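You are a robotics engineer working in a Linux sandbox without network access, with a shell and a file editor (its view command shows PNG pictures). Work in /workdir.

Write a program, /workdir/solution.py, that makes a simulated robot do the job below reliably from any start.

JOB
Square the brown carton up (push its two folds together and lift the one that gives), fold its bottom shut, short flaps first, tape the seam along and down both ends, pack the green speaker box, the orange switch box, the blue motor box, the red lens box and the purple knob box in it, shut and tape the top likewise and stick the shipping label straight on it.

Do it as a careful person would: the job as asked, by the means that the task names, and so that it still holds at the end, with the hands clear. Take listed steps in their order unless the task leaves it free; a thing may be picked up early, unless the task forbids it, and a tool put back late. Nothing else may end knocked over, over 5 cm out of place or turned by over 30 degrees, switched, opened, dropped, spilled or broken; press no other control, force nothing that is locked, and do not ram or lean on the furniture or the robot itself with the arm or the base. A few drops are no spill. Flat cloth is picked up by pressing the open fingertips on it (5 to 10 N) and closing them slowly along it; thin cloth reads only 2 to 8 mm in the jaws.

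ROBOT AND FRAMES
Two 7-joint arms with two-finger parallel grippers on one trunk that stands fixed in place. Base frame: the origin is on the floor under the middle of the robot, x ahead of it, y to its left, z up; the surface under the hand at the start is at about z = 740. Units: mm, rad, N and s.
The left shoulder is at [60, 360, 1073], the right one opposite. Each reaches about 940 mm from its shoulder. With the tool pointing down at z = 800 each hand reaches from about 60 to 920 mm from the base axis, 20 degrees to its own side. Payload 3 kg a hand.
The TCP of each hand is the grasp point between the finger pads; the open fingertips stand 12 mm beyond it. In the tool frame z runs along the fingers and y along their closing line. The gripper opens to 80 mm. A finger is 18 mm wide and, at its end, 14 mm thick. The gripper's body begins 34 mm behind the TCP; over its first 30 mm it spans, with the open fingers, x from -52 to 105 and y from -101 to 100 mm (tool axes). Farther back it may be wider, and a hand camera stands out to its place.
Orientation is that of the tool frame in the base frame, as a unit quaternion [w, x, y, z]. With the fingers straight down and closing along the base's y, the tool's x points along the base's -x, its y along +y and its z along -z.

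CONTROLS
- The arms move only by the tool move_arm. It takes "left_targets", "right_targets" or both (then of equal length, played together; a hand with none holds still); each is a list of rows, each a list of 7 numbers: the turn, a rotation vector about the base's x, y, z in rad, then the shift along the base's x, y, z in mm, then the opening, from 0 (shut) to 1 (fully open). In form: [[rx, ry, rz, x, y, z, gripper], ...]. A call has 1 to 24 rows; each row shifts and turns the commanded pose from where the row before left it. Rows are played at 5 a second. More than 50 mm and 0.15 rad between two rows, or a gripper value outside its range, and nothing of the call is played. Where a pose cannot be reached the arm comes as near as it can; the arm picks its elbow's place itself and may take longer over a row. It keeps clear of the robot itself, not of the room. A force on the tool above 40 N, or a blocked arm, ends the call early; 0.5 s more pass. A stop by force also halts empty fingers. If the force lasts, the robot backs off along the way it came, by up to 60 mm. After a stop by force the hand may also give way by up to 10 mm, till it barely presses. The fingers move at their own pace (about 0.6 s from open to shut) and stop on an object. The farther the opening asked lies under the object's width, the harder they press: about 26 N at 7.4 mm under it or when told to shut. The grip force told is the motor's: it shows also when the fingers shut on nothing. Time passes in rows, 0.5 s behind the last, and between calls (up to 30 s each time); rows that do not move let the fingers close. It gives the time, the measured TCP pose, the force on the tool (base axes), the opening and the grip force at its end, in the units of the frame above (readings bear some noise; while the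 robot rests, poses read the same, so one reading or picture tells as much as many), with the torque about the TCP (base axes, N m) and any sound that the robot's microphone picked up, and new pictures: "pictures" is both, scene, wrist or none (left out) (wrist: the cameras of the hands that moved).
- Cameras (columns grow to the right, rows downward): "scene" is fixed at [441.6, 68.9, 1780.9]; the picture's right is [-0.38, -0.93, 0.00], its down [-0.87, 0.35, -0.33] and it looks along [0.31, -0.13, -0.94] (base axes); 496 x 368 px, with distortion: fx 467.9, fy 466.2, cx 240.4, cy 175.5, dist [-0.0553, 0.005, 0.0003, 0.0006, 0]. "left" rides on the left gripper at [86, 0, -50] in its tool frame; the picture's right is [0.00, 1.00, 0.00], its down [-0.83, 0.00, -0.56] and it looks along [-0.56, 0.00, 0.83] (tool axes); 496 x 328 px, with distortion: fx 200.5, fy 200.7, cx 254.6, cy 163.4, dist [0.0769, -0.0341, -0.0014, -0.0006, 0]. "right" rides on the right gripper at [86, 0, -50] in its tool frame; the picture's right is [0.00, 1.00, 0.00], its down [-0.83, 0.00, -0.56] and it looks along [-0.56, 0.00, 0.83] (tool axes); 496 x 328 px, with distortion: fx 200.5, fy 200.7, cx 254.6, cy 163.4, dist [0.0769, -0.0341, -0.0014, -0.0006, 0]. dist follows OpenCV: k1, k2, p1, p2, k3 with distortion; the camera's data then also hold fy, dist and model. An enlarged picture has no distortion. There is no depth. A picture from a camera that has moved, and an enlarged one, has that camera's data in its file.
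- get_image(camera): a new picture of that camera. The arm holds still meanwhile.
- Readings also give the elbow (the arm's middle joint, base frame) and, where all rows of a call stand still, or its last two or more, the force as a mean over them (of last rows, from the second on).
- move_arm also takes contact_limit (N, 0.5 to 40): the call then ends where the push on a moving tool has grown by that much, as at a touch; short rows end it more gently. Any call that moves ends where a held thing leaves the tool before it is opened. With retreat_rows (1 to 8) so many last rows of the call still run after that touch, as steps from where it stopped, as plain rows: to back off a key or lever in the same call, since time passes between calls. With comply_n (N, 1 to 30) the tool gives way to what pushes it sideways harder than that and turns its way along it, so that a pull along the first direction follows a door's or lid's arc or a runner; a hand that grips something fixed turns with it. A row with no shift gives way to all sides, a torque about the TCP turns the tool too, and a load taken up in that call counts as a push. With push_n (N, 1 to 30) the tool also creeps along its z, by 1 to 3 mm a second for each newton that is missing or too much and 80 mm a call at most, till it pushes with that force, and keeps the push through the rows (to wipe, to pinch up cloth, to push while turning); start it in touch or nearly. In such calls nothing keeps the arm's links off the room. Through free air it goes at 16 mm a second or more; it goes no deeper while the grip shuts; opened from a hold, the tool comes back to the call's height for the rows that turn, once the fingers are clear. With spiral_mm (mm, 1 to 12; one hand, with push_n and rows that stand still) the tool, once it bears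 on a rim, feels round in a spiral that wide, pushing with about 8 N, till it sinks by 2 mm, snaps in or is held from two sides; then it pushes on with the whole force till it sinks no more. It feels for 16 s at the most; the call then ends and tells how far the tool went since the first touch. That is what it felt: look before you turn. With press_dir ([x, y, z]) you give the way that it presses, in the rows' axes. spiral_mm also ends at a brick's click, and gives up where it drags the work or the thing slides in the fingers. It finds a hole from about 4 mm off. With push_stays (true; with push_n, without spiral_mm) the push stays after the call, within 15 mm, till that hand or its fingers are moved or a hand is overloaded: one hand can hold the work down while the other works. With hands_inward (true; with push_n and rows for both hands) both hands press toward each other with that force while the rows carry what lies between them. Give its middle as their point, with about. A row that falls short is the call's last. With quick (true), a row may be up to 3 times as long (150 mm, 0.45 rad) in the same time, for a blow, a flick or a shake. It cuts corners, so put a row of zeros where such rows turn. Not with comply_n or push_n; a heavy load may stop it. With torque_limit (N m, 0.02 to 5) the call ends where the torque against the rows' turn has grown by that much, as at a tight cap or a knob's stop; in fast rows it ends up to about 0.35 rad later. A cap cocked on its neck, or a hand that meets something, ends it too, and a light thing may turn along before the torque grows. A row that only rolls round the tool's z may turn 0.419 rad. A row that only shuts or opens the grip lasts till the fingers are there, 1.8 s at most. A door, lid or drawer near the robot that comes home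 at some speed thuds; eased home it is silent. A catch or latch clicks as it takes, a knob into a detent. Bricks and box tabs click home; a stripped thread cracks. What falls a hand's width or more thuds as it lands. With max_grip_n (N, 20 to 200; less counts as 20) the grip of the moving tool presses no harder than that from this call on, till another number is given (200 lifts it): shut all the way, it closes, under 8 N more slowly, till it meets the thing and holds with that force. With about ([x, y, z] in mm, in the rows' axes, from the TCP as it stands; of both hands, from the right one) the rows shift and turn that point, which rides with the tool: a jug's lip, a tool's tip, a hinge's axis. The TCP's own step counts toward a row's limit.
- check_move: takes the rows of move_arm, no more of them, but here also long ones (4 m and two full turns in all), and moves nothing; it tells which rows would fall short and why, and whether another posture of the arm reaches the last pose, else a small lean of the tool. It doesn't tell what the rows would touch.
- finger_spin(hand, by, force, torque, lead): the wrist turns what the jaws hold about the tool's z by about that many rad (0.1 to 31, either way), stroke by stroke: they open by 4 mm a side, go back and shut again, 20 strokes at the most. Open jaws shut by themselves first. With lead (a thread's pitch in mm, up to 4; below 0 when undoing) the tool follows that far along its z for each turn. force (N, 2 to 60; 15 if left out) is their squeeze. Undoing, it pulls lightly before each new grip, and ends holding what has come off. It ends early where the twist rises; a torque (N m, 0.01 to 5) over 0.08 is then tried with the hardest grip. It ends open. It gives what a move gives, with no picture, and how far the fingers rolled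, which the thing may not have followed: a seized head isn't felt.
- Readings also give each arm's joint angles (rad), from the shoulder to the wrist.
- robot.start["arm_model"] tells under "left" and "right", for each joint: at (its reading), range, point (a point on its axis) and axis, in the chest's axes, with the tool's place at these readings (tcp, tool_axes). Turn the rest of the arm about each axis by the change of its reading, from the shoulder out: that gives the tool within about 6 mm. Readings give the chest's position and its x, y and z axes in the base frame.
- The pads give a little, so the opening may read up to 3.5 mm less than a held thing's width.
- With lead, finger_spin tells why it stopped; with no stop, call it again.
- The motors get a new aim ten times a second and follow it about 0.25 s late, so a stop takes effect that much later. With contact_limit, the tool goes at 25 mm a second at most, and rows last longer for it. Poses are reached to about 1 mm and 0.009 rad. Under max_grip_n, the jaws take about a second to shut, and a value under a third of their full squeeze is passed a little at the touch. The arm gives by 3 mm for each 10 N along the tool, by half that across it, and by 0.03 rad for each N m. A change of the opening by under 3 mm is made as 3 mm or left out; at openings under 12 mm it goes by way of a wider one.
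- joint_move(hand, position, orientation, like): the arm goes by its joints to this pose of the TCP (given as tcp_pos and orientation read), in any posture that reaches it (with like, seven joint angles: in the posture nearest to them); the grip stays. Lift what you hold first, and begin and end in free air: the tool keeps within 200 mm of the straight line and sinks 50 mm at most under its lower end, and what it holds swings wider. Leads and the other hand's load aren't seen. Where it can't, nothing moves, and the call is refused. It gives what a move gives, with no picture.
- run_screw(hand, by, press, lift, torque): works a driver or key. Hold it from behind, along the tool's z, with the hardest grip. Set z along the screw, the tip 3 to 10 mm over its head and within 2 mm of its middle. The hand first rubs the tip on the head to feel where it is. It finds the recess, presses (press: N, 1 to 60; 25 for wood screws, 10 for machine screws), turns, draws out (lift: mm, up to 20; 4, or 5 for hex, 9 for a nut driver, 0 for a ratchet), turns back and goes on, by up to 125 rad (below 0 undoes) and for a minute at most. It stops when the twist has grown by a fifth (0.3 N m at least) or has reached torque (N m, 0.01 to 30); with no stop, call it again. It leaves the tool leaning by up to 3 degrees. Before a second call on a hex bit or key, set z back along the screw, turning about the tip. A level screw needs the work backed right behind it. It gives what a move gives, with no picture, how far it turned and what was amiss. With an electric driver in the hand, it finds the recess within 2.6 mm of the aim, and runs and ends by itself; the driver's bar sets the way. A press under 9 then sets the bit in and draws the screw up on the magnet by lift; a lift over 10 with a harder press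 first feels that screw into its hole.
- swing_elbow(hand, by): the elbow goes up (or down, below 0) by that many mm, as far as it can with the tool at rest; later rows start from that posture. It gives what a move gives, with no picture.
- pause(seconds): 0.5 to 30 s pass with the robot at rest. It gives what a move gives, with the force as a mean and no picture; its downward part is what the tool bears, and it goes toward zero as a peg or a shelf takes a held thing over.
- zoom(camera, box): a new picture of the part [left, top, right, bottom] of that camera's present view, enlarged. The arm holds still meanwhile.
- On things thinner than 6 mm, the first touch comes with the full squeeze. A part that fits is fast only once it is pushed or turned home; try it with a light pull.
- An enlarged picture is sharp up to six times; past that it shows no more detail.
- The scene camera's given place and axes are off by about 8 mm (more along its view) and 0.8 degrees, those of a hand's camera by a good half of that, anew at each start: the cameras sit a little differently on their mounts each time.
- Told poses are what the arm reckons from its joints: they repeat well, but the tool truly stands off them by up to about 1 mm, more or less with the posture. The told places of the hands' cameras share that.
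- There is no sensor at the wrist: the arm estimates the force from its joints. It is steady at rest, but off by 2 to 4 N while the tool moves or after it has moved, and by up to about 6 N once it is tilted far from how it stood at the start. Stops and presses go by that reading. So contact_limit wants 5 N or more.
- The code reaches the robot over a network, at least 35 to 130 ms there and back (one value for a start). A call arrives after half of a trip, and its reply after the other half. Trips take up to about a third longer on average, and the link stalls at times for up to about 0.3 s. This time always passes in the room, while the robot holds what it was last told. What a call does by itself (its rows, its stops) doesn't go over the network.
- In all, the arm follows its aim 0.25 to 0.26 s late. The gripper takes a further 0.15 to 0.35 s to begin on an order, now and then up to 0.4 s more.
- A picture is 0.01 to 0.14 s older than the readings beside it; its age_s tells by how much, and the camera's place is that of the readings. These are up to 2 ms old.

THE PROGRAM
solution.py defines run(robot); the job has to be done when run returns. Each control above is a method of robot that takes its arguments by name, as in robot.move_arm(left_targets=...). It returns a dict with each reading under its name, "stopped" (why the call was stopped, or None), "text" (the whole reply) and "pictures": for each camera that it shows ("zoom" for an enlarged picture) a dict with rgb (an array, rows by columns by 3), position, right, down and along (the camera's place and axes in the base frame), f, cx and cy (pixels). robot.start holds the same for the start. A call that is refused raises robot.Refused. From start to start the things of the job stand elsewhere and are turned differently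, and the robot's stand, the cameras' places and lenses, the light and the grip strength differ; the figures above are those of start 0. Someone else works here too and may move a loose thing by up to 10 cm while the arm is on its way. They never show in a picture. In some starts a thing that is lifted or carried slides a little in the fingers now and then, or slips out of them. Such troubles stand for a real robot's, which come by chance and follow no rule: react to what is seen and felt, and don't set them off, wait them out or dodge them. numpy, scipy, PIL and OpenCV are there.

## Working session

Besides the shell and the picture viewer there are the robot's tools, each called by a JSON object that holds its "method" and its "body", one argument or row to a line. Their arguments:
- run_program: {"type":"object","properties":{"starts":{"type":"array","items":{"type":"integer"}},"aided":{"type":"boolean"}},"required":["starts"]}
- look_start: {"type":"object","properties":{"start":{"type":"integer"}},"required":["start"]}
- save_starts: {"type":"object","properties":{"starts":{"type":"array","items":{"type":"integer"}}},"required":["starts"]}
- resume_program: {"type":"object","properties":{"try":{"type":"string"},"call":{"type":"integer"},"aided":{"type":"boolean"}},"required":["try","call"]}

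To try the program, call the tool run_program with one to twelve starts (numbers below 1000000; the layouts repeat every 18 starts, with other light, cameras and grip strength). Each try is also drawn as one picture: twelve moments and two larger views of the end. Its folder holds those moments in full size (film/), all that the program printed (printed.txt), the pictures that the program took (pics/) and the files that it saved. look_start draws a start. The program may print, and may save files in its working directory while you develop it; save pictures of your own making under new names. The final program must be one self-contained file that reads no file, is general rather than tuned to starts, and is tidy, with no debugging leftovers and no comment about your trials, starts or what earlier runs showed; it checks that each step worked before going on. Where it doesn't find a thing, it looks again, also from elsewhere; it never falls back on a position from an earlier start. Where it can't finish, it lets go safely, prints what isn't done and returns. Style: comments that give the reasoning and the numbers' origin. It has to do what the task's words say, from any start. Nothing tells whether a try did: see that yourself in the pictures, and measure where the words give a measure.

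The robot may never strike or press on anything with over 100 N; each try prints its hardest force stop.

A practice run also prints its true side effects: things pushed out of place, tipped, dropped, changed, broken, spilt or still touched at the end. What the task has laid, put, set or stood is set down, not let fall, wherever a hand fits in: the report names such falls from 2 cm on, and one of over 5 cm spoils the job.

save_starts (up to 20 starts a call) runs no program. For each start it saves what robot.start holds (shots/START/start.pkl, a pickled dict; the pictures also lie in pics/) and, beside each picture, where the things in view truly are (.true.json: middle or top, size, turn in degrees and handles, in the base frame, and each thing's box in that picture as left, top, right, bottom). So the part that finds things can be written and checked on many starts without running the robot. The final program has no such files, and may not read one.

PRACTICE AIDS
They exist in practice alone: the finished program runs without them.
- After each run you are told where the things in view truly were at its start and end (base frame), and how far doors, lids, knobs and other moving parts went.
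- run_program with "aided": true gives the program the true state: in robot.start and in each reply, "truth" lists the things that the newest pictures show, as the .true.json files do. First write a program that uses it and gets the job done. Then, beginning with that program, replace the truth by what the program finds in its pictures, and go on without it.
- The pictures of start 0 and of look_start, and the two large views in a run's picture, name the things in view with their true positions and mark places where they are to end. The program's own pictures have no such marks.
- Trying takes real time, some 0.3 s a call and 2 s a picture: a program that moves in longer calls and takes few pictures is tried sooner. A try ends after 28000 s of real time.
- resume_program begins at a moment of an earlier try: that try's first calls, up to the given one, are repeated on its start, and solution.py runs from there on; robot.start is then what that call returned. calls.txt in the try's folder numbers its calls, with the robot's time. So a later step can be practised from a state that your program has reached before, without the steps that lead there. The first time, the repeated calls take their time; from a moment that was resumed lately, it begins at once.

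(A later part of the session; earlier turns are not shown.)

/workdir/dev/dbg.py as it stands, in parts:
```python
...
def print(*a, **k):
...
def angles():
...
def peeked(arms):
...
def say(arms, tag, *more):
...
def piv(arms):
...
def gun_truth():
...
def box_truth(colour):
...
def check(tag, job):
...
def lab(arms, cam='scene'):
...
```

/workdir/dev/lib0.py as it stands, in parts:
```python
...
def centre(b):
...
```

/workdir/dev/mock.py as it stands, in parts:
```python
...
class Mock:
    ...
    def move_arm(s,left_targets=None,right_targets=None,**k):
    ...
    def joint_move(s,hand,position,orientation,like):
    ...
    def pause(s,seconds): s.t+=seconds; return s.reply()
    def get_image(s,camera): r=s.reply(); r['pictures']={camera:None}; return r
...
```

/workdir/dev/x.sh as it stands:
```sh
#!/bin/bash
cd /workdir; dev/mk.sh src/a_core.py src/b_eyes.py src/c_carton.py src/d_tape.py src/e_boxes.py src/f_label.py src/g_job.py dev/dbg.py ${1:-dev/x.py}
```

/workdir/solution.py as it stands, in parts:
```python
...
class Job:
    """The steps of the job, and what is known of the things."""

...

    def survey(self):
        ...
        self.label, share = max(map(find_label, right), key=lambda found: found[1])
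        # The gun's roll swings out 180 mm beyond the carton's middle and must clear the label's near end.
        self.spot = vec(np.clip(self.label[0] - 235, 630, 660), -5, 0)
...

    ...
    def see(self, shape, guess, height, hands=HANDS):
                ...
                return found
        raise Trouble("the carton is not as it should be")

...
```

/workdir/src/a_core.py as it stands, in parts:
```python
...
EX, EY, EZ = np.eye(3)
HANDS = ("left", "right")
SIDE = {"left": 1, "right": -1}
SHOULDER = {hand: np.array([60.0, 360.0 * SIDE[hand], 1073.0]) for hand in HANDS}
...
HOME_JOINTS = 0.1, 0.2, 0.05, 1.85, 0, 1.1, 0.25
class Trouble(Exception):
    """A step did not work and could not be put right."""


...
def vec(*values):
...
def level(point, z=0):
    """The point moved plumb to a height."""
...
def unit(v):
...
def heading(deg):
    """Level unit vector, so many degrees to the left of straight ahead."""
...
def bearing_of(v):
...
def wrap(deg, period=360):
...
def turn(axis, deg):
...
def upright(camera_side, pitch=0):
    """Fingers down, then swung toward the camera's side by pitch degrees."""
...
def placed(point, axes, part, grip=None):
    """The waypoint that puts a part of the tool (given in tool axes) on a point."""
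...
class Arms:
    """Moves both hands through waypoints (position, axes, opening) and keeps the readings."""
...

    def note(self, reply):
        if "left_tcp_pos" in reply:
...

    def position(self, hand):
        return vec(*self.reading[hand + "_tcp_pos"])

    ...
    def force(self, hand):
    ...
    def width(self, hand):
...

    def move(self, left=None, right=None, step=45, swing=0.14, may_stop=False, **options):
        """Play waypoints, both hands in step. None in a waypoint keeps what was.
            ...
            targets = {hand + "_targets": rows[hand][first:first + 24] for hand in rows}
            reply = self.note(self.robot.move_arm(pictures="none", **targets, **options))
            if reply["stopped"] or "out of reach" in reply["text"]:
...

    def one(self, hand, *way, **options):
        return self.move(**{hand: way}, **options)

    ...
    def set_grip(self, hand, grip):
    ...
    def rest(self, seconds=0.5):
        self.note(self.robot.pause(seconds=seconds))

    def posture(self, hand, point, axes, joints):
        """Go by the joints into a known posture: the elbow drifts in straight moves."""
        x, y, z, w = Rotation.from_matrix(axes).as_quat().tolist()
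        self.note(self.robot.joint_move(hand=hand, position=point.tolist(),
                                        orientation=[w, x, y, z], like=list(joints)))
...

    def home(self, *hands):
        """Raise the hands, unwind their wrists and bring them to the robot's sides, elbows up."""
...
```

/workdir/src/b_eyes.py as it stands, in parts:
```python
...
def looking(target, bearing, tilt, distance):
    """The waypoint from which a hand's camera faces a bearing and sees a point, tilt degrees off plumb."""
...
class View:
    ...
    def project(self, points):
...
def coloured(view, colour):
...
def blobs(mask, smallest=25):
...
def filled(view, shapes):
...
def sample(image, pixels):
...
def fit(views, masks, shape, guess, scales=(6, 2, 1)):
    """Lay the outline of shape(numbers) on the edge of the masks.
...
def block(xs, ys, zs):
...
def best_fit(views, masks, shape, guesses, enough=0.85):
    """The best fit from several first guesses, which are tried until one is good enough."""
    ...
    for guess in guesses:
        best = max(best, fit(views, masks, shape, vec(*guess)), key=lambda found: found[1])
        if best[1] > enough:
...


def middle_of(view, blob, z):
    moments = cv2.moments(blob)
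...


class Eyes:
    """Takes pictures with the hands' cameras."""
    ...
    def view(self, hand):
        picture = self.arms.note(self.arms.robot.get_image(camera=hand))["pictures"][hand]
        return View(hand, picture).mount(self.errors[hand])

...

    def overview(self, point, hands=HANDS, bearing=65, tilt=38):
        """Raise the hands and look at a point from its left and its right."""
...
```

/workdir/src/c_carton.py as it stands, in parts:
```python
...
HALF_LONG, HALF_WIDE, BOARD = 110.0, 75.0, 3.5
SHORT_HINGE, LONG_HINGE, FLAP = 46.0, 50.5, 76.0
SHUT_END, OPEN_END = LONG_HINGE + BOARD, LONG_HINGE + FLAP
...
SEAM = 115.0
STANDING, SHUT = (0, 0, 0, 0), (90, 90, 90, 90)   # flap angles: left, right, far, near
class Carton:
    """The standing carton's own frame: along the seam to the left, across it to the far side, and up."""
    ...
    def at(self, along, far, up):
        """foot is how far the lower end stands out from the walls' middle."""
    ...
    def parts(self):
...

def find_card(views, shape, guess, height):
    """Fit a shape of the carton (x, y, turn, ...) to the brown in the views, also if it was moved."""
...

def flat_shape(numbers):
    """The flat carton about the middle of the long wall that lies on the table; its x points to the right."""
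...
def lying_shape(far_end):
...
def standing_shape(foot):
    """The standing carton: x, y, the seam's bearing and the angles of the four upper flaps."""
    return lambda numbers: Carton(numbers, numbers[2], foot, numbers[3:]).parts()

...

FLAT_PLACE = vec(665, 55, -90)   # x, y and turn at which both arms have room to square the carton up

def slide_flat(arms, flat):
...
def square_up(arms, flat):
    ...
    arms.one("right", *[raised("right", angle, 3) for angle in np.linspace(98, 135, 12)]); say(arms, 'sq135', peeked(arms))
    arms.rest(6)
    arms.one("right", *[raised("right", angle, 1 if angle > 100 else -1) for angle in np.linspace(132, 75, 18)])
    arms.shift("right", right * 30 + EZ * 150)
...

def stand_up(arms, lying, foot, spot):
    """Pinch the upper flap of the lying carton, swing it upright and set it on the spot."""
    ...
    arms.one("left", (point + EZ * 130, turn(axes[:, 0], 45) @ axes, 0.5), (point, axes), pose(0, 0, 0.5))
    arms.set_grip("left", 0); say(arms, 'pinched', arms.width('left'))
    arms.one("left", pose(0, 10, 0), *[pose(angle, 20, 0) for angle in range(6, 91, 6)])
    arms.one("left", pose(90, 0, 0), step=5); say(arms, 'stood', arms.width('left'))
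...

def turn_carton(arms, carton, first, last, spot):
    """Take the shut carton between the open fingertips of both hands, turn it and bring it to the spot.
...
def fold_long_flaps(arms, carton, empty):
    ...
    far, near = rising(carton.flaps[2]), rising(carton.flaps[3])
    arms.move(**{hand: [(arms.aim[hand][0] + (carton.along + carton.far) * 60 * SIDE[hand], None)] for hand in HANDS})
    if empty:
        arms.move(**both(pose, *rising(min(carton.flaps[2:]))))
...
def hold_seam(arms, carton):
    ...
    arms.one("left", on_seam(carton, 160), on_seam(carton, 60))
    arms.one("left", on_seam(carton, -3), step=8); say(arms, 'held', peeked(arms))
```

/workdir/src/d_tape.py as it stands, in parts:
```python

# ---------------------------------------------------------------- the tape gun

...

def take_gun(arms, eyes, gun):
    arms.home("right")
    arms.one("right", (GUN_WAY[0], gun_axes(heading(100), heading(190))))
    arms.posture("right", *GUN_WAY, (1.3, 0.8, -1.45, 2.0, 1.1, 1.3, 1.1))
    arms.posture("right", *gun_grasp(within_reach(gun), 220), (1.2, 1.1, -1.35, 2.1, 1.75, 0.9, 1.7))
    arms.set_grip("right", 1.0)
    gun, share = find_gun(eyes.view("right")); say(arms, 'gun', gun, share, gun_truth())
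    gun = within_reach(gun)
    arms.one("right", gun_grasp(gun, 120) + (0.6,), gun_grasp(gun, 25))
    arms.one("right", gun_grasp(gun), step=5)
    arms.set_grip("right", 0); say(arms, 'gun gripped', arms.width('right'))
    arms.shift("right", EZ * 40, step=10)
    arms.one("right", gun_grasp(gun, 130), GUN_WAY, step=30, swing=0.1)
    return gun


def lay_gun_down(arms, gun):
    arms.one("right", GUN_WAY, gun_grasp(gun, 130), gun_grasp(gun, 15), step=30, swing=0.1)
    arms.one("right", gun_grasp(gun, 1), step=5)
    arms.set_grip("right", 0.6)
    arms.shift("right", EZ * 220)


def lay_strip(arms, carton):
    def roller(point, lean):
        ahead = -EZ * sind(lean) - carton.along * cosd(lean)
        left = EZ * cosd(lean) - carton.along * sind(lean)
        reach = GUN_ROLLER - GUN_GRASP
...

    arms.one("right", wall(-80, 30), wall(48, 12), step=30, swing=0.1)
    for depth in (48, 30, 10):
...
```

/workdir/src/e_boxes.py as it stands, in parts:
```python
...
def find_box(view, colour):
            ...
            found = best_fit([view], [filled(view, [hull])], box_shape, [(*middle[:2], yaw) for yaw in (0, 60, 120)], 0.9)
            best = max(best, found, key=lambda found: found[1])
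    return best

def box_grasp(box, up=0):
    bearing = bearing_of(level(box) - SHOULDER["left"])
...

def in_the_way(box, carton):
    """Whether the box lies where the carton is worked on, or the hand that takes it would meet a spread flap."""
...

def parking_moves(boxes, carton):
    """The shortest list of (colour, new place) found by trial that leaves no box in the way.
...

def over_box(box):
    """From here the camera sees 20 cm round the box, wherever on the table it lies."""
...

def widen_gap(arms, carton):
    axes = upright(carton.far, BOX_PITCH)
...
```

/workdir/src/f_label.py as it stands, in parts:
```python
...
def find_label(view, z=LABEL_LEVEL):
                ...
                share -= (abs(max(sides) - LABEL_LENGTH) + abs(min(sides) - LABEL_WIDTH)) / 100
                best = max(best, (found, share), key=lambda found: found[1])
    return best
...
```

View /workdir/tmp/m.png

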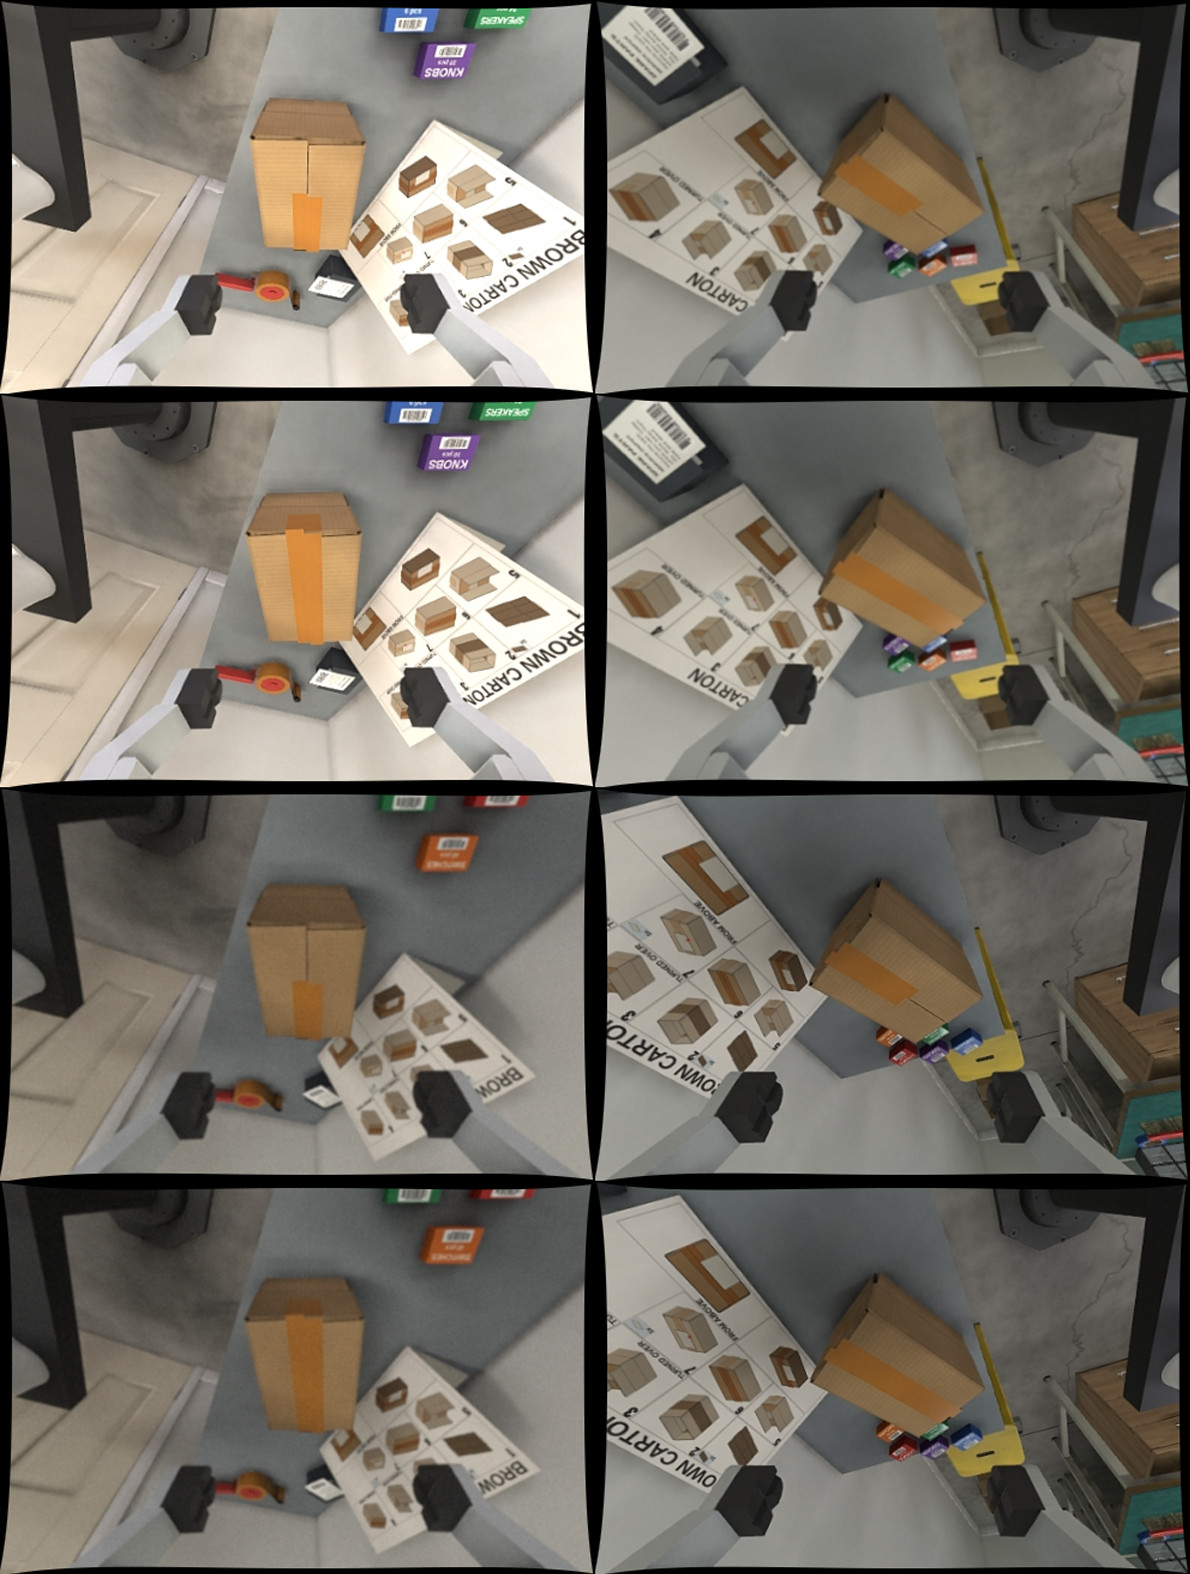

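```bash
cd /workdir; cp -r src tmp/src_ctx6; cat > tmp/e1.py <<'E'
exec(open('/workdir/tmp/ed.py').read())
f='src/a_core.py'
sub(f,'''    """A step did not work and could not be put right."""''','''    """Something did not go as planned."""''')
between(f,'    def note(self, reply):','    def position(self','''    def call(self, control, **arguments):
        try:
            reply = getattr(self.robot, control)(**arguments)
        except self.robot.Refused as refusal:
            raise Trouble("the robot refused: %s" % refusal)
        return self.note(reply)

    def note(self, reply):
        if "left_tcp_pos" in reply:
            self.reading = reply
        self.sounds += "".join(line for line in reply["text"].split("\\n") if line.startswith("heard"))
        return reply

''')
sub(f,'''    def move(self, left''','''    def holds(self, hand, least):
        """Whether the jaws are shut on something at least that thick."""
        return self.grip[hand] == 0 and self.width(hand) > least

    def move(self, left''')
between(f,'''            reply = self.note(self.robot.move_arm(''','''    def one(self''','''            if not self.went_through(self.call("move_arm", pictures="none", **targets, **options), ways, may_stop):
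                return False
        return True

    def went_through(self, reply, hands, may_stop=False):
        if not reply["stopped"] and "out of reach" not in reply["text"]:
            return True
        for hand in hands:
            self.aim[hand] = (self.position(hand), self.axes(hand))
        if not may_stop:
            raise Trouble("a move was cut short (%s)" % (reply["stopped"] or "out of reach"))
        return False

''')
sub(f,'self.note(self.robot.pause(seconds=seconds))','self.call("pause", seconds=seconds)')
between(f,'''        self.note(self.robot.joint_move(''','''    def home(''','''        reply = self.call("joint_move", hand=hand, position=point.tolist(), orientation=[w, x, y, z], like=list(joints))
        self.aim[hand] = (point, axes)
        self.went_through(reply, [hand])

    def rise(self, hand, height, grip=None):
        """Go straight up to a height, if the hand is not above it already."""
        if self.aim[hand][0][2] < height - 1:
            self.one(hand, (level(self.aim[hand][0], height), None), may_stop=True)
        if grip not in (None, self.grip[hand]):
            self.one(hand, (None, None, grip))

''')
open('/workdir/'+f,'a').write('''
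    def draw_back(self):
        """Let go of what is pinched, take the hands out along their fingers and bring them home."""
        for hand in HANDS:
            if self.holds(hand, 1.5):
                self.set_grip(hand, min(1.0, (self.width(hand) + 16) / 80))
            if self.aim[hand][0][2] < 1000:
                self.shift(hand, self.aim[hand][1][:, 2] * -50 + EZ * 10, step=12, may_stop=True)
        for hand in HANDS:
            self.rise(hand, 1020)
        # The hand that is further over on its own side makes way for the other.
        self.home(*sorted(HANDS, key=lambda hand: -SIDE[hand] * self.aim[hand][0][1]))
''')

f='src/b_eyes.py'
sub(f,'self.arms.note(self.arms.robot.get_image(camera=hand))["pictures"][hand]','self.arms.call("get_image", camera=hand)["pictures"][hand]')
sub(f,'''def middle_of(view''','''def best_of(fits):
    return max(fits, key=lambda found: found[1], default=(None, 0.0))


def middle_of(view''')
sub(f,'best = max(best, fit(views, masks, shape, vec(*guess)), key=lambda found: found[1])','best = best_of([best, fit(views, masks, shape, vec(*guess))])')
between(f,'    def overview(self',None,'''    def overview(self, point, bearing, tilt):
        """Raise the hands and look at a point from its left and its right."""
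        self.arms.home(*HANDS)
        self.arms.move(**{hand: [looking(point, -bearing * SIDE[hand], tilt, 400)] for hand in HANDS}, may_stop=True)
        return [self.view(hand) for hand in HANDS]

    def search(self, hand, finder, near, name, good=0.8):
        """Look toward a place, from one side after another, until the finder is sure.
        Every view is well off plumb: from straight above, the lamps' glare washes out colours."""
        best = None, 0.0
        for twist, tilt, distance in ((0, 36, 330), (-35, 36, 330), (30, 45, 360), (-10, 30, 520)):
            bearing = bearing_of(near - SHOULDER[hand]) + twist * SIDE[hand]
            self.arms.rise(hand, 960, 1.0)
            try:
                self.arms.posture(hand, *looking(near, bearing, tilt, distance)[:2], HOME_JOINTS)
            except Trouble:
                continue
            view = self.view(hand)
            best = best_of([best, finder(view)]); say(self.arms, 'search', name, best)
            if best[1] > good:
                break
            if best[1] > 0.3:
                near = level(best[0], near[2])
        if best[1] < 0.5:
            raise Trouble("the %s is not to be seen" % name)
        return best[0], view
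''')

f='src/c_carton.py'
between(f,'def find_card(','def flat_shape','''def find_card(views, shape, guess):
    """Fit a shape of the carton (x, y, turn, ...) to the brown in the views, also if it was moved."""
    def on_table(point):
        return 450 < point[0] < 1000 and abs(point[1]) < 450

    guesses, masks, middle = [guess], [], np.vstack(shape(guess)).mean(axis=0)
    for view in views:
        large = [blob for blob in blobs(coloured(view, "brown"), 1500) if on_table(middle_of(view, blob, middle[2]))]
        masks.append(filled(view, large))
        if large:
            shift = middle_of(view, max(large, key=cv2.contourArea), middle[2]) - middle
            guesses += [np.r_[guess[:3] + vec(*shift[:2], twist), guess[3:]] for twist in (0, 25, -25)]
    found, share = best_fit(views, masks, shape, guesses, 0.7)
    return (found, share) if share and on_table(found) else (guess, 0.0)


''')
sub(f,'''Carton(numbers, numbers[2], foot, numbers[3:]).parts()''','''Carton(numbers, numbers[2], foot, np.clip(numbers[3:], -110, 95)).parts()''')
sub(f,'    arms.rest(6)\n','    arms.rest(20)\n')
sub(f,'''    arms.set_grip("left", 0); say(arms, 'pinched', arms.width('left'))
''','''    pinch_card(arms)
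''')
sub(f,'''def stand_up(arms''','''def pinch_card(arms):
    arms.set_grip("left", 0); say(arms, 'pinched', arms.width('left'))
    if not 1.5 < arms.width("left") < 2 * BOARD:
        raise Trouble("the fingers missed the flap")


def stand_up(arms''')
sub(f,'''def turn_carton(arms''','''def carry_by_flap(arms, carton, spot):
    """Take the open carton by its upright far flap and set it on the spot."""
    def pose(part, lift, grip):
        moved = Carton(carton.centre + (spot - carton.centre) * part, carton.seam + (SEAM - carton.seam) * part, carton.foot)
        return moved.at(0, HALF_WIDE + BOARD / 2, OPEN_END - 13 + lift), upright(moved.along), grip

    arms.one("left", pose(0, 100, 0.6), pose(0, 0, 0.6))
    pinch_card(arms)
    arms.one("left", pose(0, 10, 0), pose(1, 10, 0), pose(1, 0, 0), step=10, swing=0.06)
    arms.set_grip("left", 0.3)
    arms.one("left", pose(1, 90, 0.3))


def turn_carton(arms''')
sub(f,'''    arms.move(**{hand: [(arms.aim[hand][0] + (carton.along + carton.far) * 60 * SIDE[hand], None)] for hand in HANDS})
''','')
sub(f,'''    arms.one("left", on_seam(carton, -3), step=8); say(arms, 'held', peeked(arms))''','''    arms.one("left", on_seam(carton, -3), step=8); say(arms, 'held', peeked(arms))


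def release_seam(arms, carton):
    arms.one("left", on_seam(carton, 20), step=6)
    arms.one("left", on_seam(carton, 150))''')

f='src/d_tape.py'
between(f,'def take_gun(','def lay_gun_down','''def take_gun(arms, eyes, gun):
    """Look at the gun once more from above it and grasp it. Gives its place as it lies in the jaws."""
    arms.home("right")
    arms.one("right", (GUN_WAY[0], gun_axes(heading(100), heading(190))))
    arms.posture("right", *GUN_WAY, (1.3, 0.8, -1.45, 2.0, 1.1, 1.3, 1.1))
    arms.posture("right", *gun_grasp(within_reach(gun), 220), (1.2, 1.1, -1.35, 2.1, 1.75, 0.9, 1.7))
    arms.set_grip("right", 1.0)
    gun, share = find_gun(eyes.view("right")); say(arms, 'gun', gun, share, gun_truth())
    if share < 0.6:
        raise Trouble("the tape gun is not where it was")
    gun = within_reach(gun)
    arms.one("right", gun_grasp(gun, 120) + (0.6,), gun_grasp(gun, 35))
    if not arms.one("right", gun_grasp(gun), step=5, contact_limit=20, may_stop=True) \\
            and arms.position("right")[2] > GUN_LEVEL + 4:
        raise Trouble("the fingers came down on the tape gun")
    arms.set_grip("right", 0); say(arms, 'gun gripped', arms.width('right'))
    if not 17 < arms.width("right") < 28:
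        raise Trouble("the fingers missed the tape gun's handle")
    return gun


def lift_gun(arms, gun):
    arms.shift("right", EZ * 40, step=10)
    arms.one("right", gun_grasp(gun, 130), GUN_WAY, step=30, swing=0.1)


''')
between(f,'def lay_gun_down','def lay_strip','''def lay_gun_down(arms, gun):
    arms.one("right", GUN_WAY, gun_grasp(gun, 130), gun_grasp(gun, 25), step=30, swing=0.1)
    arms.one("right", gun_grasp(gun, 1), step=5, contact_limit=15, may_stop=True)
    arms.set_grip("right", 0.6)
    arms.shift("right", EZ * 220)


''')
between(f,'''    arms.one("right", wall(-80, 30), wall(48, 12)''',None,'''    def press(pose, where, first, normal):
        # Edge in until the tape is heard to come off the roll, or the card pushes back firmly.
        arms.one("right", pose(where, first + 4), step=8)
        free = arms.force("right") @ normal
        for gap in np.arange(first, -17, -1.5):
            arms.sounds = ""
            arms.one("right", pose(where, gap), step=3)
            if "rip" in arms.sounds or arms.force("right") @ normal - free > 10:
                break
        say(arms, 'press %d %.1f' % (where, gap), free)
        return gap

    arms.one("right", wall(-80, 35), wall(48, 20), step=30, swing=0.1)
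    gap = 2
    for depth in (48, 30, 10):
        gap = press(wall, depth, gap + 3, -carton.along)
        arms.one("right", wall(depth, gap + 10), step=5)
    arms.one("right", wall(-15, gap + 10), seam(-104, 7), step=10, swing=0.06)
    gap = press(seam, -104, 2, EZ)
    arms.one("right", seam(16, gap - 2), step=4) if gap < -99 else None
    for along in range(-84, 17, 20):
        arms.one("right", seam(along, gap - 2), step=7); say(arms, along)
    arms.one("right", seam(along, 100), seam(-150, 110), step=20); say(arms, 'lifted', piv(arms))


def bare_spots(view, carton):
    """How many spots of the seam's right half and of the right end show no tape.
    Tape is a deeper orange than the card on both sides of it."""
    red, _, blue = np.moveaxis(cv2.blur(view.rgb.astype(np.float32), (3, 3)), 2, 0)
    depth_of_colour = (red - blue) / (red + blue + 1)
    spots = [(along, SHUT_END) for along in range(-100, 11, 10)] + [(-HALF_LONG - BOARD, SHUT_END - depth) for depth in (12, 26, 40)]

    def colour(along, up, fars):
        return np.median(sample(depth_of_colour, view.project(vec(*[carton.at(along, far, up) for far in fars]))))

    contrast = vec(*[colour(*spot, (-12, -8, 8, 12)) - colour(*spot, (-55, -45, 45, 55)) for spot in spots]); note_contrast(contrast)
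    return int(np.sum(contrast < 0.06))
''')
sub(f,'''    arms.one("right", seam(16, gap - 2), step=4) if gap < -99 else None\n''','')

f='src/e_boxes.py'
sub(f,'best = max(best, found, key=lambda found: found[1])','best = best_of([best, found])')
sub(f,'''def box_grasp(box''','''def still_there(view, colour, box):
    """Whether the box's colour lies inside the outline that it should have, give or take 6 mm."""
    def silhouette(grow):
        corners = box_shape(box)[0]
        corners += np.sign(corners - corners.mean(axis=0)) * grow
        return filled(view, [cv2.convexHull(view.project(corners).astype(np.int32))]) > 0

    mask, outline = coloured(view, colour), silhouette(0)
    mask &= filled(view, [blob for blob in blobs(mask) if np.any(filled(view, [blob]) & outline)]) > 0
    return np.sum(mask & outline) > 0.1 * np.sum(outline) and np.sum(mask & ~silhouette(6)) < 0.03 * np.sum(outline)


def is_packed(view, colour, carton):
    """Whether the colour shows inside the carton's walls."""
    inside = vec(*[carton.at(*corner) for corner in block((-HALF_LONG, HALF_LONG), (-HALF_WIDE, HALF_WIDE), (0, SHORT_HINGE))])
    mask = filled(view, [cv2.convexHull(view.project(inside).astype(np.int32))]) & coloured(view, colour)
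    return bool(blobs(mask, 120))


def box_grasp(box''')
between(f,'def in_the_way(','def parking_moves','''def under_flaps(box, carton):
    """Whether the hand that takes the box would meet one of the carton's spread flaps, with 15 mm to spare."""
    point, axes = box_grasp(box)
    body = np.vstack([block((-20, 20), np.linspace(-101, 101, 9), (-36, -110)), block((-52, 111), (0,), (-50,))])
    body = point + body @ axes.T - carton.centre
    along, far = abs(body @ carton.along) - HALF_LONG, abs(body @ carton.far) - HALF_WIDE
    return np.any((np.minimum(along, far) < 15) & (np.maximum(along, far) < FLAP + 14))


def in_the_way(box, carton):
    """Whether the box lies where the carton is worked on, or could not be taken once that stands open."""
    return box[1] < 225 or box_reach(box) > 780 or under_flaps(box, carton)


def overlap(one, size, other, other_size):
    """Whether two oblongs (x, y, turn) of these sizes share any ground."""
    return cv2.rotatedRectangleIntersection((one[:2].tolist(), size, one[2]), (other[:2].tolist(), other_size, other[2]))[0] > 0


def crowds(box, other):
    """Whether two boxes lie within 10 mm of each other, or one lies where the open jaws go for the other."""
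    body, jaws = (85, 60), (44, 112)
    return any(overlap(box, one, other, two) for one, two in ((body, body), (jaws, body), (body, jaws)))


def way_to_room(box, others, carton):
    """The shortest slide, often none, after which the box is within reach and the jaws fit round it."""
    def cost(way):
        moved, length = box + way, np.linalg.norm(way)
        bad = [box_reach(moved) > (760 if length else 780), carton is not None and under_flaps(moved, carton),
               any(overlap(moved, (30, 100 + 10 * (length > 0)), other, BOX_SIZE[:2]) for other in others)]
        # The table is known to reach as far as the box lay, and to x = 610 and y = 378; the board begins at x = 850.
        off_table = moved[0] < min(box[0], 610) or moved[1] > max(box[1], 378) or moved[0] > max(box[0], 815)
        bumps = sum(any(overlap(box + way * part, BOX_SIZE[:2], other, BOX_SIZE[:2]) for part in (0.33, 0.67, 1)) for other in others)
        return length + 80 * bumps + 400 * sum(bad) + 2000 * off_table

    return min([vec(0, 0, 0)] + [heading(angle) * length for angle in range(0, 360, 15) for length in range(20, 201, 15)], key=cost)


''')
between(f,'def over_box(','def widen_gap','''def over_box(arms, box):
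    axes = upright(heading(bearing_of(level(box) - SHOULDER["left"]) + 25), BOX_PITCH)
    arms.posture("left", level(box, BOX_TOP + 180), axes, (0.1, 0.4, 0.1, 1.6, -0.2, 1.4, -2.2))


def slide_box(arms, box, way):
    """Press the fingertips on the box's top and slide it."""
    out = unit(level(level(box) - SHOULDER["left"]))

    def pose(by, up):
        return placed(level(box, BOX_TOP + up) + by, upright(out, 35), vec(-9, 0, 12), 0.15)

    arms.one("left", pose(out * -20, 120), pose(0, 10))
    arms.one("left", pose(0, -3), step=5)
    arms.one("left", pose(way, -3), step=15)
    arms.one("left", pose(way, 150))


def grasp_box(arms, eyes, colour, box):
    arms.one("left", box_grasp(box, 130) + (0.85,), box_grasp(box, 45))
    if not still_there(eyes.view("left"), colour, box):
        raise Trouble("the %s box has moved" % colour)
    arms.one("left", box_grasp(box, 22))
    arms.one("left", box_grasp(box), step=10, contact_limit=10)
    arms.set_grip("left", 0)
    if abs(arms.width("left") - BOX_SIZE[1]) > 6:
        raise Trouble("the fingers missed the %s box" % colour)


def set_box_down(arms, place):
    arms.one("left", (level(arms.aim["left"][0], max(arms.aim["left"][0][2], BOX_TOP + 55)), None))
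    arms.one("left", box_grasp(place, arms.aim["left"][0][2] - BOX_TOP), box_grasp(place, 45))
    arms.one("left", box_grasp(place, 1), step=5, contact_limit=10, may_stop=True)
    arms.set_grip("left", 0.85)
    arms.one("left", box_grasp(place, 170))


def in_carton(carton, place, height=None):
    along, lowest, roll = place
    point = level(carton.at(along, 13 if roll else 17, 0), height or lowest)
    return point, turn(carton.far, roll) @ upright(carton.far, BOX_PITCH)


def put_in(arms, carton, place):
    """Lower the box into the carton until it is at its place or rests on something, and let go."""
    arms.one("left", in_carton(carton, place, 950), in_carton(carton, place, 885))
    arms.one("left", in_carton(carton, place), step=8, contact_limit=12, may_stop=True); say(arms, 'down', arms.position('left'), arms.width('left'))
    if arms.holds("left", 40) and arms.position("left")[2] > place[1] + 22:
        raise Trouble("something in the carton is in the box's way")
    arms.set_grip("left", 0.74)
    arms.rise("left", 960)


''')

f='src/f_label.py'
sub(f,'best = max(best, (found, share), key=lambda found: found[1])','best = best_of([best, (found, share)])')
E
python3 tmp/e1.py
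cat > src/g_job.py <<'E'


# ---------------------------------------------------------------- the job

class Job:
    """The steps of the job, and what is known of the things."""

    def __init__(self, robot):
        self.arms = Arms(robot)
        self.eyes = Eyes(self.arms)
        self.boxes, self.flaws = {}, []
        self.spot = self.label = self.gun = self.gun_place = self.flat = self.lying = self.carton = None

    def until(self, done, act, tries=4):
        """Act and check, again and again. The check also finds out how things stand for the next go."""
        for _ in range(tries):
            try:
                act()
            except Trouble as trouble:
                print("Starting this step again:", trouble)
                self.arms.draw_back()
            if done():
                return True
        return False

    def must(self, done, act, complaint, tries=4):
        if not self.until(done, act, tries):
            raise Trouble(complaint)

    # ---- finding things

    def survey(self):
        views = self.eyes.survey()
        left, right = views[0::2], views[1::2]

        def find(hand, finder, views, name, z):
            found, share = best_of(map(finder, views))
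            # What the survey missed is sought from the middle of that hand's half of the table.
            return found if share > 0.6 else self.eyes.search(hand, finder, vec(750, 300 * SIDE[hand], z), name)[0]

        for colour in BOXES:
            self.boxes[colour] = find("left", lambda view: find_box(view, colour), left[:2] + left[3:4], colour + " box", BOX_TOP)
        self.gun = find("right", find_gun, right[:2], "tape gun", GUN_LEVEL)
        self.label = find("right", find_label, right, "label", LABEL_LEVEL)
        self.flat = find_card([right[1], right[3], left[3]], flat_shape, vec(690, -40, -90))[0]
        # The gun's roll swings out 180 mm beyond the carton's middle and must clear the label's near end.
        self.spot = vec(np.clip(self.label[0] - 235, 630, 660), -5, 0); check('survey', self)

    def see(self, *cases):
        """Look at the carton. Gives which of the cases (shape, guess) fits it best, and with what numbers."""
        shape, guess = cases[0]
        middle = np.vstack(shape(guess)).mean(axis=0)
        for bearing, tilt, enough in ((65, 38, 0.7), (40, 30, 0.65), (80, 45, 0.55)):
            views = self.eyes.overview(middle, bearing, tilt)
            fits = [find_card(views, shape, guess) for shape, guess in cases]
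            # The first case is the expected one, and wins a near tie.
            case = int(np.argmax([share - 0.02 * (number > 0) for number, (_, share) in enumerate(fits)]))
            say(self.arms, 'see', case, fits[case][0], *['%.2f' % share for _, share in fits], angles())
            if fits[case][1] > enough:
                return case, fits[case][0]
        raise Trouble("the carton is not as it should be")

    def standing(self, flaps):
        """The case that the carton stands where it was, with its flaps at these angles."""
        return standing_shape(self.carton.foot), np.r_[self.carton.centre[:2], self.carton.seam, flaps]

    def stands(self, found):
        seam = self.carton.seam + wrap(found[2] - self.carton.seam, 180)
        self.carton = Carton(found, seam, self.carton.foot, tuple(np.clip(found[3:], -110, 95)))
        return np.array(self.carton.flaps)

    def see_flaps(self, *guesses):
        """Find the standing carton. Gives the angles of its flaps: left, right, far and near."""
        return self.stands(self.see(*map(self.standing, guesses))[1])

    def has_moved(self, flaps):
        """A glance with the idle right hand while the left one works: is the carton still there?"""
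        found, share = find_card([self.eyes.view("right")], *self.standing(flaps)); say(self.arms, 'glance', found, '%.2f' % share, angles())
        return share > 0.55 and np.linalg.norm(level(found) - self.carton.centre) > 15

    def off_the_spot(self, seam=SEAM):
        return np.linalg.norm(self.carton.centre - self.spot) > 18 or abs(self.carton.seam - seam) > 6

    # ---- the boxes

    def look_for_box(self, colour):
        near = level(self.boxes[colour], BOX_TOP)
        self.boxes[colour], view = self.eyes.search("left", lambda view: find_box(view, colour), near, colour + " box")
        for other in self.boxes:
            found, share = find_box(view, other)
            if share > 0.8 and np.linalg.norm(level(found - self.boxes[other])) > 12:
                self.boxes[other] = found; say(self.arms, 'moved', other, found, box_truth(other))
        return self.boxes[colour]

    def take_box(self, colour):
        for slides_left in (3, 2, 1, 0):
            box = self.look_for_box(colour)
            way = way_to_room(box, [self.boxes[other] for other in self.boxes if other != colour], self.carton)
            say(self.arms, colour, box, box_truth(colour), way)
            over_box(self.arms, box)
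            if not way.any() or not slides_left:
                return grasp_box(self.arms, self.eyes, colour, box)
            slide_box(self.arms, box, way)
            self.boxes[colour] = box + way

    def clear_the_spot(self):
        arms, carton, plan = self.arms, Carton(self.spot, SEAM, SHUT_END), []

        def blocked(colour, place):
            return any(overlap(place, (80, 55), self.boxes[other], (80, 55)) for other in self.boxes if other != colour)

        def park():
            if not plan or blocked(*plan[0]):
                plan[:] = parking_moves(self.boxes, carton)
            colour, place = plan[0]
            self.take_box(colour)
            set_box_down(arms, self.boxes[colour] if blocked(colour, place) else place)
            if not blocked(colour, place):
                self.boxes[colour] = plan.pop(0)[1]

        def clear():
            return not any(in_the_way(box, carton) for box in self.boxes.values())

        arms.home(*HANDS)
        if not clear():
            self.must(clear, park, "the boxes could not be put aside", 14)

    def pack_box(self, colour, place):
        arms = self.arms

        def watch():
            arms.one("right", looking(self.carton.at(0, 0, 0), 85, 52, 500))

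        def put():
            watch()
            self.take_box(colour)
            try:
                arms.one("left", (level(arms.aim["left"][0], 950), None), in_carton(self.carton, place, 950))
                if self.has_moved(self.carton.flaps):
                    raise Trouble("the carton has moved")
                put_in(arms, self.carton, place)
            except Trouble:
                if arms.holds("left", 40):
                    arms.rise("left", 950)
                    set_box_down(arms, self.boxes[colour])
                raise

        def packed():
            if arms.aim["left"][0][1] > 150:
                self.see_flaps(self.carton.flaps)
                arms.home(*HANDS)
                over_box(arms, self.carton.centre)
            arms.one("left", in_carton(self.carton, (0, 990, 0)))
            found = is_packed(self.eyes.view("left"), colour, self.carton); say(arms, 'packed', colour, found, box_truth(colour))
            return found

        self.must(packed, put, "the %s box could not be packed" % colour)
        del self.boxes[colour]

    def pack(self):
        self.arms.home("right")
        for number, colour in enumerate(BOXES):
            self.pack_box(colour, PLACES[number])
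            if number < 2:
                widen_gap(self.arms, self.carton)
        self.see_flaps(self.carton.flaps)

    # ---- the carton

    def square(self):
        def act():
            for slides_left in (3, 2, 1, 0):
                self.arms.home(*HANDS)
                if np.all(abs(self.flat - FLAT_PLACE) < (12, 12, 4)) or not slides_left:
                    return square_up(self.arms, self.flat)
                slide_flat(self.arms, self.flat)
                self.flat = self.see((flat_shape, FLAT_PLACE))[1]

        def squared():
            case, found = self.see((lying_shape(OPEN_END), vec(665, -88, 0, 0)), (flat_shape, self.flat))
            if case:
                self.flat = found
            else:
                self.lying = found
            return not case and abs(found[3]) < 12

        self.flat = self.see((flat_shape, self.flat))[1]
        self.must(squared, act, "the carton could not be squared up")

    def stand(self, foot):
        """Stand the lying carton on its far end, which reaches foot mm from the walls' middle."""
        def act():
            self.arms.home("right")
            if self.lying is None:
                carry_by_flap(self.arms, self.carton, self.spot)
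            else:
                stand_up(self.arms, self.lying, foot, self.spot)

        def stood():
            self.carton = Carton(self.spot, SEAM, foot)
            case, found = self.see(self.standing(STANDING), (lying_shape(foot), lain))
            self.lying = found if case else None
            return not case and self.stands(found) is not None and not self.off_the_spot()

        lain = self.lying
        self.must(stood, act, "the carton could not be stood up")

    def shut(self, empty):
        def shorts_in():
            rest, longs = 88 if empty else 65, self.carton.flaps[2:]
            cases = [(left, right, *longs) for left in (rest, self.carton.flaps[0]) for right in (rest, self.carton.flaps[1])]
            return min(self.see_flaps(*cases)[:2]) > 45

        def longs_in():
            cases = [(80, 80, far, near) for far in (48, self.carton.flaps[2]) for near in (48, self.carton.flaps[3])]
            return min(self.see_flaps(*cases)[2:]) > 30

        self.must(shorts_in, lambda: fold_short_flaps(self.arms, self.carton, 148 if empty else 112), "the short flaps do not stay in")
        self.must(longs_in, lambda: fold_long_flaps(self.arms, self.carton, empty), "the long flaps do not stay in")

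    def turn_to(self, seam):
        """Turn the shut carton, stroke by stroke, and bring it to the spot."""
        def stroke():
            # Both arms reach round the carton while the line between the hands bears 50 to 147 degrees.
            missing = seam - self.carton.seam
            firsts = [first for first in self.carton.seam % 90 + vec(0, 90) if 45 < first < 147]
            first = min(firsts, key=lambda first: abs(first + missing - 105))
            self.carton = turn_carton(self.arms, self.carton, first, np.clip(first + missing, 50, 140), self.spot)

        def there():
            self.see_flaps(self.carton.flaps, (80, 80, 48, 48))
            return not self.off_the_spot(seam)

        if self.off_the_spot(seam):
            self.must(there, stroke, "the carton could not be turned", 7)
        self.carton = Carton(self.carton.centre, self.carton.seam % 180, self.carton.foot, self.carton.flaps)

    def tape_half(self):
        """Tape the right end and the right half of the seam."""
        arms, troubled = self.arms, []

        def act():
            self.turn_to(SEAM)
            if troubled:
                self.gun = self.eyes.search("right", find_gun, level(self.gun, GUN_LEVEL), "tape gun")[0]
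                arms.home("right")
                arms.one("right", looking(self.carton.at(0, 0, 0), 65, 38, 400))
            troubled.append(True)
            hold_seam(arms, self.carton)
            if self.has_moved(SHUT):
                raise Trouble("the carton has moved")
            self.gun = take_gun(arms, self.eyes, self.gun)
            if self.gun_place is None:
                self.gun_place = self.gun
            try:
                lift_gun(arms, self.gun)
                lay_strip(arms, self.carton)
            finally:
                if arms.holds("right", 15):
                    arms.rise("right", self.carton.at(0, 0, 200)[2])
                    lay_gun_down(arms, self.gun_place)
                    self.gun = self.gun_place
            release_seam(arms, self.carton)

        def taped():
            arms.home("right")
            arms.one("right", looking(self.carton.at(-70, 0, SHUT_END), 100, 50, 300))
            view = self.eyes.view("right")
            self.see_flaps(SHUT, (80, 80, 48, 48))
            return bare_spots(view, self.carton) == 0

        if not self.until(taped, act):
            if min(self.carton.flaps[2:]) < 75:
                raise Trouble("the tape does not hold")
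            self.flaws.append("the tape has gaps")

    def tape(self):
        """No arm reaches round both ends with the gun, so two strips overlap in the middle of the seam."""
        self.tape_half()
        self.turn_to(SEAM - 180)
        self.tape_half()

    def turn_over(self):
        def act():
            self.turn_to(90)
            tip_over(self.arms, self.carton)

        def lies():
            guess = np.r_[(self.spot + EX * 30)[:2], 0, 0]
            case, found = self.see((lying_shape(SHUT_END), guess), self.standing(SHUT))
            if case:
                self.stands(found)
            self.lying = found
            return not case

        self.must(lies, act, "the carton could not be tipped over")
        self.stand(SHUT_END)

    def spread(self):
        self.must(lambda: max(self.see_flaps((-63, -63, -53, -53), self.carton.flaps)) < -40,
                  lambda: spread_flaps(self.arms, self.carton), "the top flaps do not stay out")

    def put_label(self):
        arms = self.arms
        arms.home("right")
        arms.one("right", looking(level(self.label, LABEL_LEVEL), 0, 48, 330))
        self.label, share = find_label(self.eyes.view("right")); say(arms, 'label', self.label, share, lab(arms, None))
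        arms.home("left")
        arms.one("left", looking(self.carton.at(0, LABEL_FAR, SHUT_END + 30), -90, 55, 300))
        take_label(arms, self.label)
        stick_label(arms, self.carton)
        self.see_flaps(SHUT); say(arms, 'end', lab(arms, None))

    def steps(self):
        return [("find the things", self.survey),
                ("make room for the carton", self.clear_the_spot),
                ("square the carton up", self.square),
                ("stand it bottom up", lambda: self.stand(OPEN_END)),
                ("fold its bottom shut", lambda: self.shut(True)),
                ("tape its bottom", self.tape),
                ("turn it over", self.turn_over),
                ("spread its top flaps", self.spread),
                ("pack the five boxes", self.pack),
                ("fold its top shut", lambda: self.shut(False)),
                ("tape its top", self.tape),
                ("stick the label on", self.put_label)]
E
cat dev/mock.py; cat tmp/p5.py
```

```text
"""Kinematic stand-in for the robot: follows rows by min-norm IK, logs margins and clearances."""
import sys; sys.path.insert(0,'/workdir/dev')
import numpy as np, traceback
from scipy.spatial.transform import Rotation as Rot
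from kin import ARM, rodr
from plan import jac, logm
def seg(a,b,n): return a+(b-a)*np.linspace(0,1,n)[:,None]
HANDPTS=np.array([(0,y,z,20) for y in np.linspace(-81,81,7) for z in (-56,-90)]+[(-35,0,-62,18),(93,0,-67,19),(55,0,-85,10),(0,0,-15,14)])
def spheres(h,q):
    p,R,P,A=ARM[h].fk(q,True)
    S=[np.c_[seg(P[1],P[3],6),np.full(6,62)],np.c_[seg(P[3],P[5],10),np.linspace(62,52,10)],np.c_[seg(P[5],p-R[:,2]*207,3),np.full(3,52)],
       np.c_[seg(p-R[:,2]*240,p-R[:,2]*140,4),np.full(4,45)],np.c_[p+HANDPTS[:,:3]@R.T,HANDPTS[:,3]]]
    return np.vstack(S),P
def clear(qL,qR):
    a,_=spheres('left',qL); b,_=spheres('right',qR)
    d=np.linalg.norm(a[:,None,:3]-b[None,:,:3],axis=2)-a[:,None,3]-b[None,:,3]
    i,j=np.unravel_index(d.argmin(),d.shape); return d.min(),i,j
class Refused(Exception): pass
class Mock:
    Refused=Refused
    def __init__(s,qL=(0.134,-0.072,0.127,2.152,0.01,1.061,0.255),qR=(0.141,0.201,0.082,1.953,-0.019,0.988,0.232)):
        s.q={'left':np.array(qL,float),'right':np.array(qR,float)}; s.g={'left':1,'right':1}; s.log=[]; s.t=0
        s.cmd={h:ARM[h].fk(s.q[h]) for h in s.q}; s.start=s.reply()
    def reply(s):
        r={'text':'','stopped':None,'pictures':{},'t':s.t}
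        for h in s.q:
            p,R=s.cmd[h]; x,y,z,w=Rot.from_matrix(R).as_quat()
            r.update({h+'_tcp_pos':list(p),h+'_orientation':[w,x,y,z],h+'_contact_force':[0,0,0],h+'_grip_width':80*s.g[h],h+'_finger_force':0,h+'_joint angles':list(s.q[h]),h+'_torque':[0,0,0]})
        return r
    def where(s):
        return '/'.join('%s:%d'%(f.name,f.lineno) for f in traceback.extract_stack() if f.filename.endswith(('solution.py','prog')) and f.name not in ('<lambda>','move','one','shift','set_grip','posture','run','<module>'))
    def measure(s,st,hands):
        for h in hands:
            A=ARM[h]; q=s.q[h]; a,B,J,P=jac(A,q); m=A.margin(q); S,_=spheres(h,q)
            v=dict(mar=m.min(),sig=np.linalg.svd(J,compute_uv=False)[-1],err=-np.linalg.norm(a-s.cmd[h][0]),ey=-abs(P[3][1]),low=(S[:23,2]-S[:23,3]).min())
            for k,x in v.items():
                if x<st[h].get(k,1e9):
                    st[h][k]=x
                    if k=='mar': st[h]['j']=m.argmin()+1
        c=clear(s.q['left'],s.q['right'])
        if c[0]<st['clear'][0]: st['clear']=c
    def move_arm(s,left_targets=None,right_targets=None,**k):
        T={h:t for h,t in (('left',left_targets),('right',right_targets)) if t}; st={'clear':(1e9,),**{h:{} for h in T}}
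        for i in range(len(next(iter(T.values())))):
            for h,t in T.items():
                r=np.array(t[i]); p,R=s.cmd[h]; s.g[h]=r[6]; q=s.q[h]
                for f in (.5,1):
                    p1=p+r[3:6]*f; R1=Rot.from_rotvec(r[:3]*f).as_matrix()@R
                    for it in range(12):
                        a,B,J,P=jac(ARM[h],q); e=np.r_[(p1-a)/1000,logm(R1@B.T)]
                        if np.abs(e).max()<3e-4: break
                        q=np.clip(q+J.T@np.linalg.solve(J@J.T+1e-4*np.eye(6),e),*ARM[h].rng.T)
                s.q[h]=q; s.cmd[h]=(p1,R1)
            s.measure(st,T); s.t+=.2
        s.t+=.5; s.log.append((s.where(),st,{h:s.q[h].copy() for h in T})); return s.reply()
    def joint_move(s,hand,position,orientation,like):
        w,x,y,z=orientation; R=Rot.from_quat([x,y,z,w]).as_matrix(); p=np.array(position)
        q,e,r=ARM[hand].ik(p,R,np.array(like,float),null=0); q0=s.q[hand]; p0=s.cmd[hand][0]; st={'clear':(1e9,),hand:{}}; dev=0; sink=0
        for f in np.linspace(0,1,12):
            s.q[hand]=q0+(q-q0)*f; s.cmd[hand]=ARM[hand].fk(s.q[hand]); s.measure(st,[hand])
            dev=max(dev,np.linalg.norm(s.cmd[hand][0]-(p0+(p-p0)*f))); sink=max(sink,min(p0[2],p[2])-s.cmd[hand][0][2])
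        s.cmd[hand]=(p,R); s.measure(st,[hand]); s.t+=3
        s.log.append((s.where()+' JOINT dev %d sink %d'%(dev,sink),st,{hand:q.copy()})); return s.reply()
    def pause(s,seconds): s.t+=seconds; return s.reply()
    def get_image(s,camera): r=s.reply(); r['pictures']={camera:None}; return r
    def report(s,all=False,mar=.15,sig=.06,cl=25):
        for w,st,q in s.log:
            bad=st['clear'][0]<cl or any(v['mar']<mar or v['sig']<sig or v['err']<-3 or v['ey']<-550 or v['low']<810 for h,v in st.items() if h!='clear')
            if all or bad: print(w.split('/')[-1],'clear %d (%d,%d)'%st['clear'],*['| %s mar %.2f(q%d) sig %.3f err %d ey %d low %d %s'%(h[0],v['mar'],v['j'],v['sig'],-v['err'],-v['ey'],v['low'],np.round(q[h],2)) for h,v in st.items() if h!='clear'])
def load(*files):
    g={'say':lambda *a:0,'peek':lambda *a:0,'angles':lambda:'','J':lambda *a:'','zoom':lambda *a:0,'print':lambda *a,**k:0}
    for f in files: exec(compile(open('/workdir/'+f).read(),f+'.prog','exec'),g)
    return g
import sys; sys.path.insert(0,'/workdir/dev'); sys.path.insert(0,'/workdir/tmp')
from mock import *
import mock, lay
import pickle
GUN={}
for s in range(12):
    for d in pickle.load(open('/workdir/runs/056_start%d/shots.pkl'%s,'rb')):
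        for t in d['truth'].values():
            if 'gun' in t['name']: GUN[s]=(*t['handles'][0][:2],t['yaw'])
def setup(s=12,gun=None,spotx=None):
    g=load(*['src/%s.py'%f for f in ('a_core','b_eyes','c_carton','d_tape','e_boxes','f_label','g_job')])
    for n in ('peeked','piv','gun_truth','box_truth','check','lab'): g[n]=lambda *a:''
    T=lay.load(s); vec=g['vec']; m=Mock(); job=g['Job'](m)
    g['Eyes'].view=lambda self,h:None; g['calibrate']=lambda v:None
    def survey():
        job.eyes.survey()
        job.boxes={n.split()[0]:vec(*t['centre'][:2],t['yaw']) for n,t in T.items() if n.endswith(' box')}
        job.gun=vec(*(gun or GUN.get(s,(585,-438,10)))); job.flat=vec(*T['brown carton']['centre'][:2],T['brown carton']['yaw']); job.label=vec(*T['shipping label']['centre'][:2],T['shipping label']['yaw']+90)
        job.spot=vec(spotx or np.clip(job.label[0]-235,630,660),-5,0)
    job.survey=survey
    g['find_box']=lambda v,c:(job.boxes[c],1); g['find_label']=lambda v:(job.label,1); g['find_gun']=lambda v:(job.gun,1); g['find_card']=lambda v,sh,guess,h:(guess,1)
    job.arms.width=lambda h:48
    return g,m,job
if __name__=='__main__':
    g,m,job=setup(int(sys.argv[1]))
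    for k,st in enumerate(job.steps()):
        n=len(m.log); st(); L=m.log; m.log=L[n:]; print('== step',k,len(m.log),'calls t',int(m.t)); m.report(cl=30); m.log=L
```

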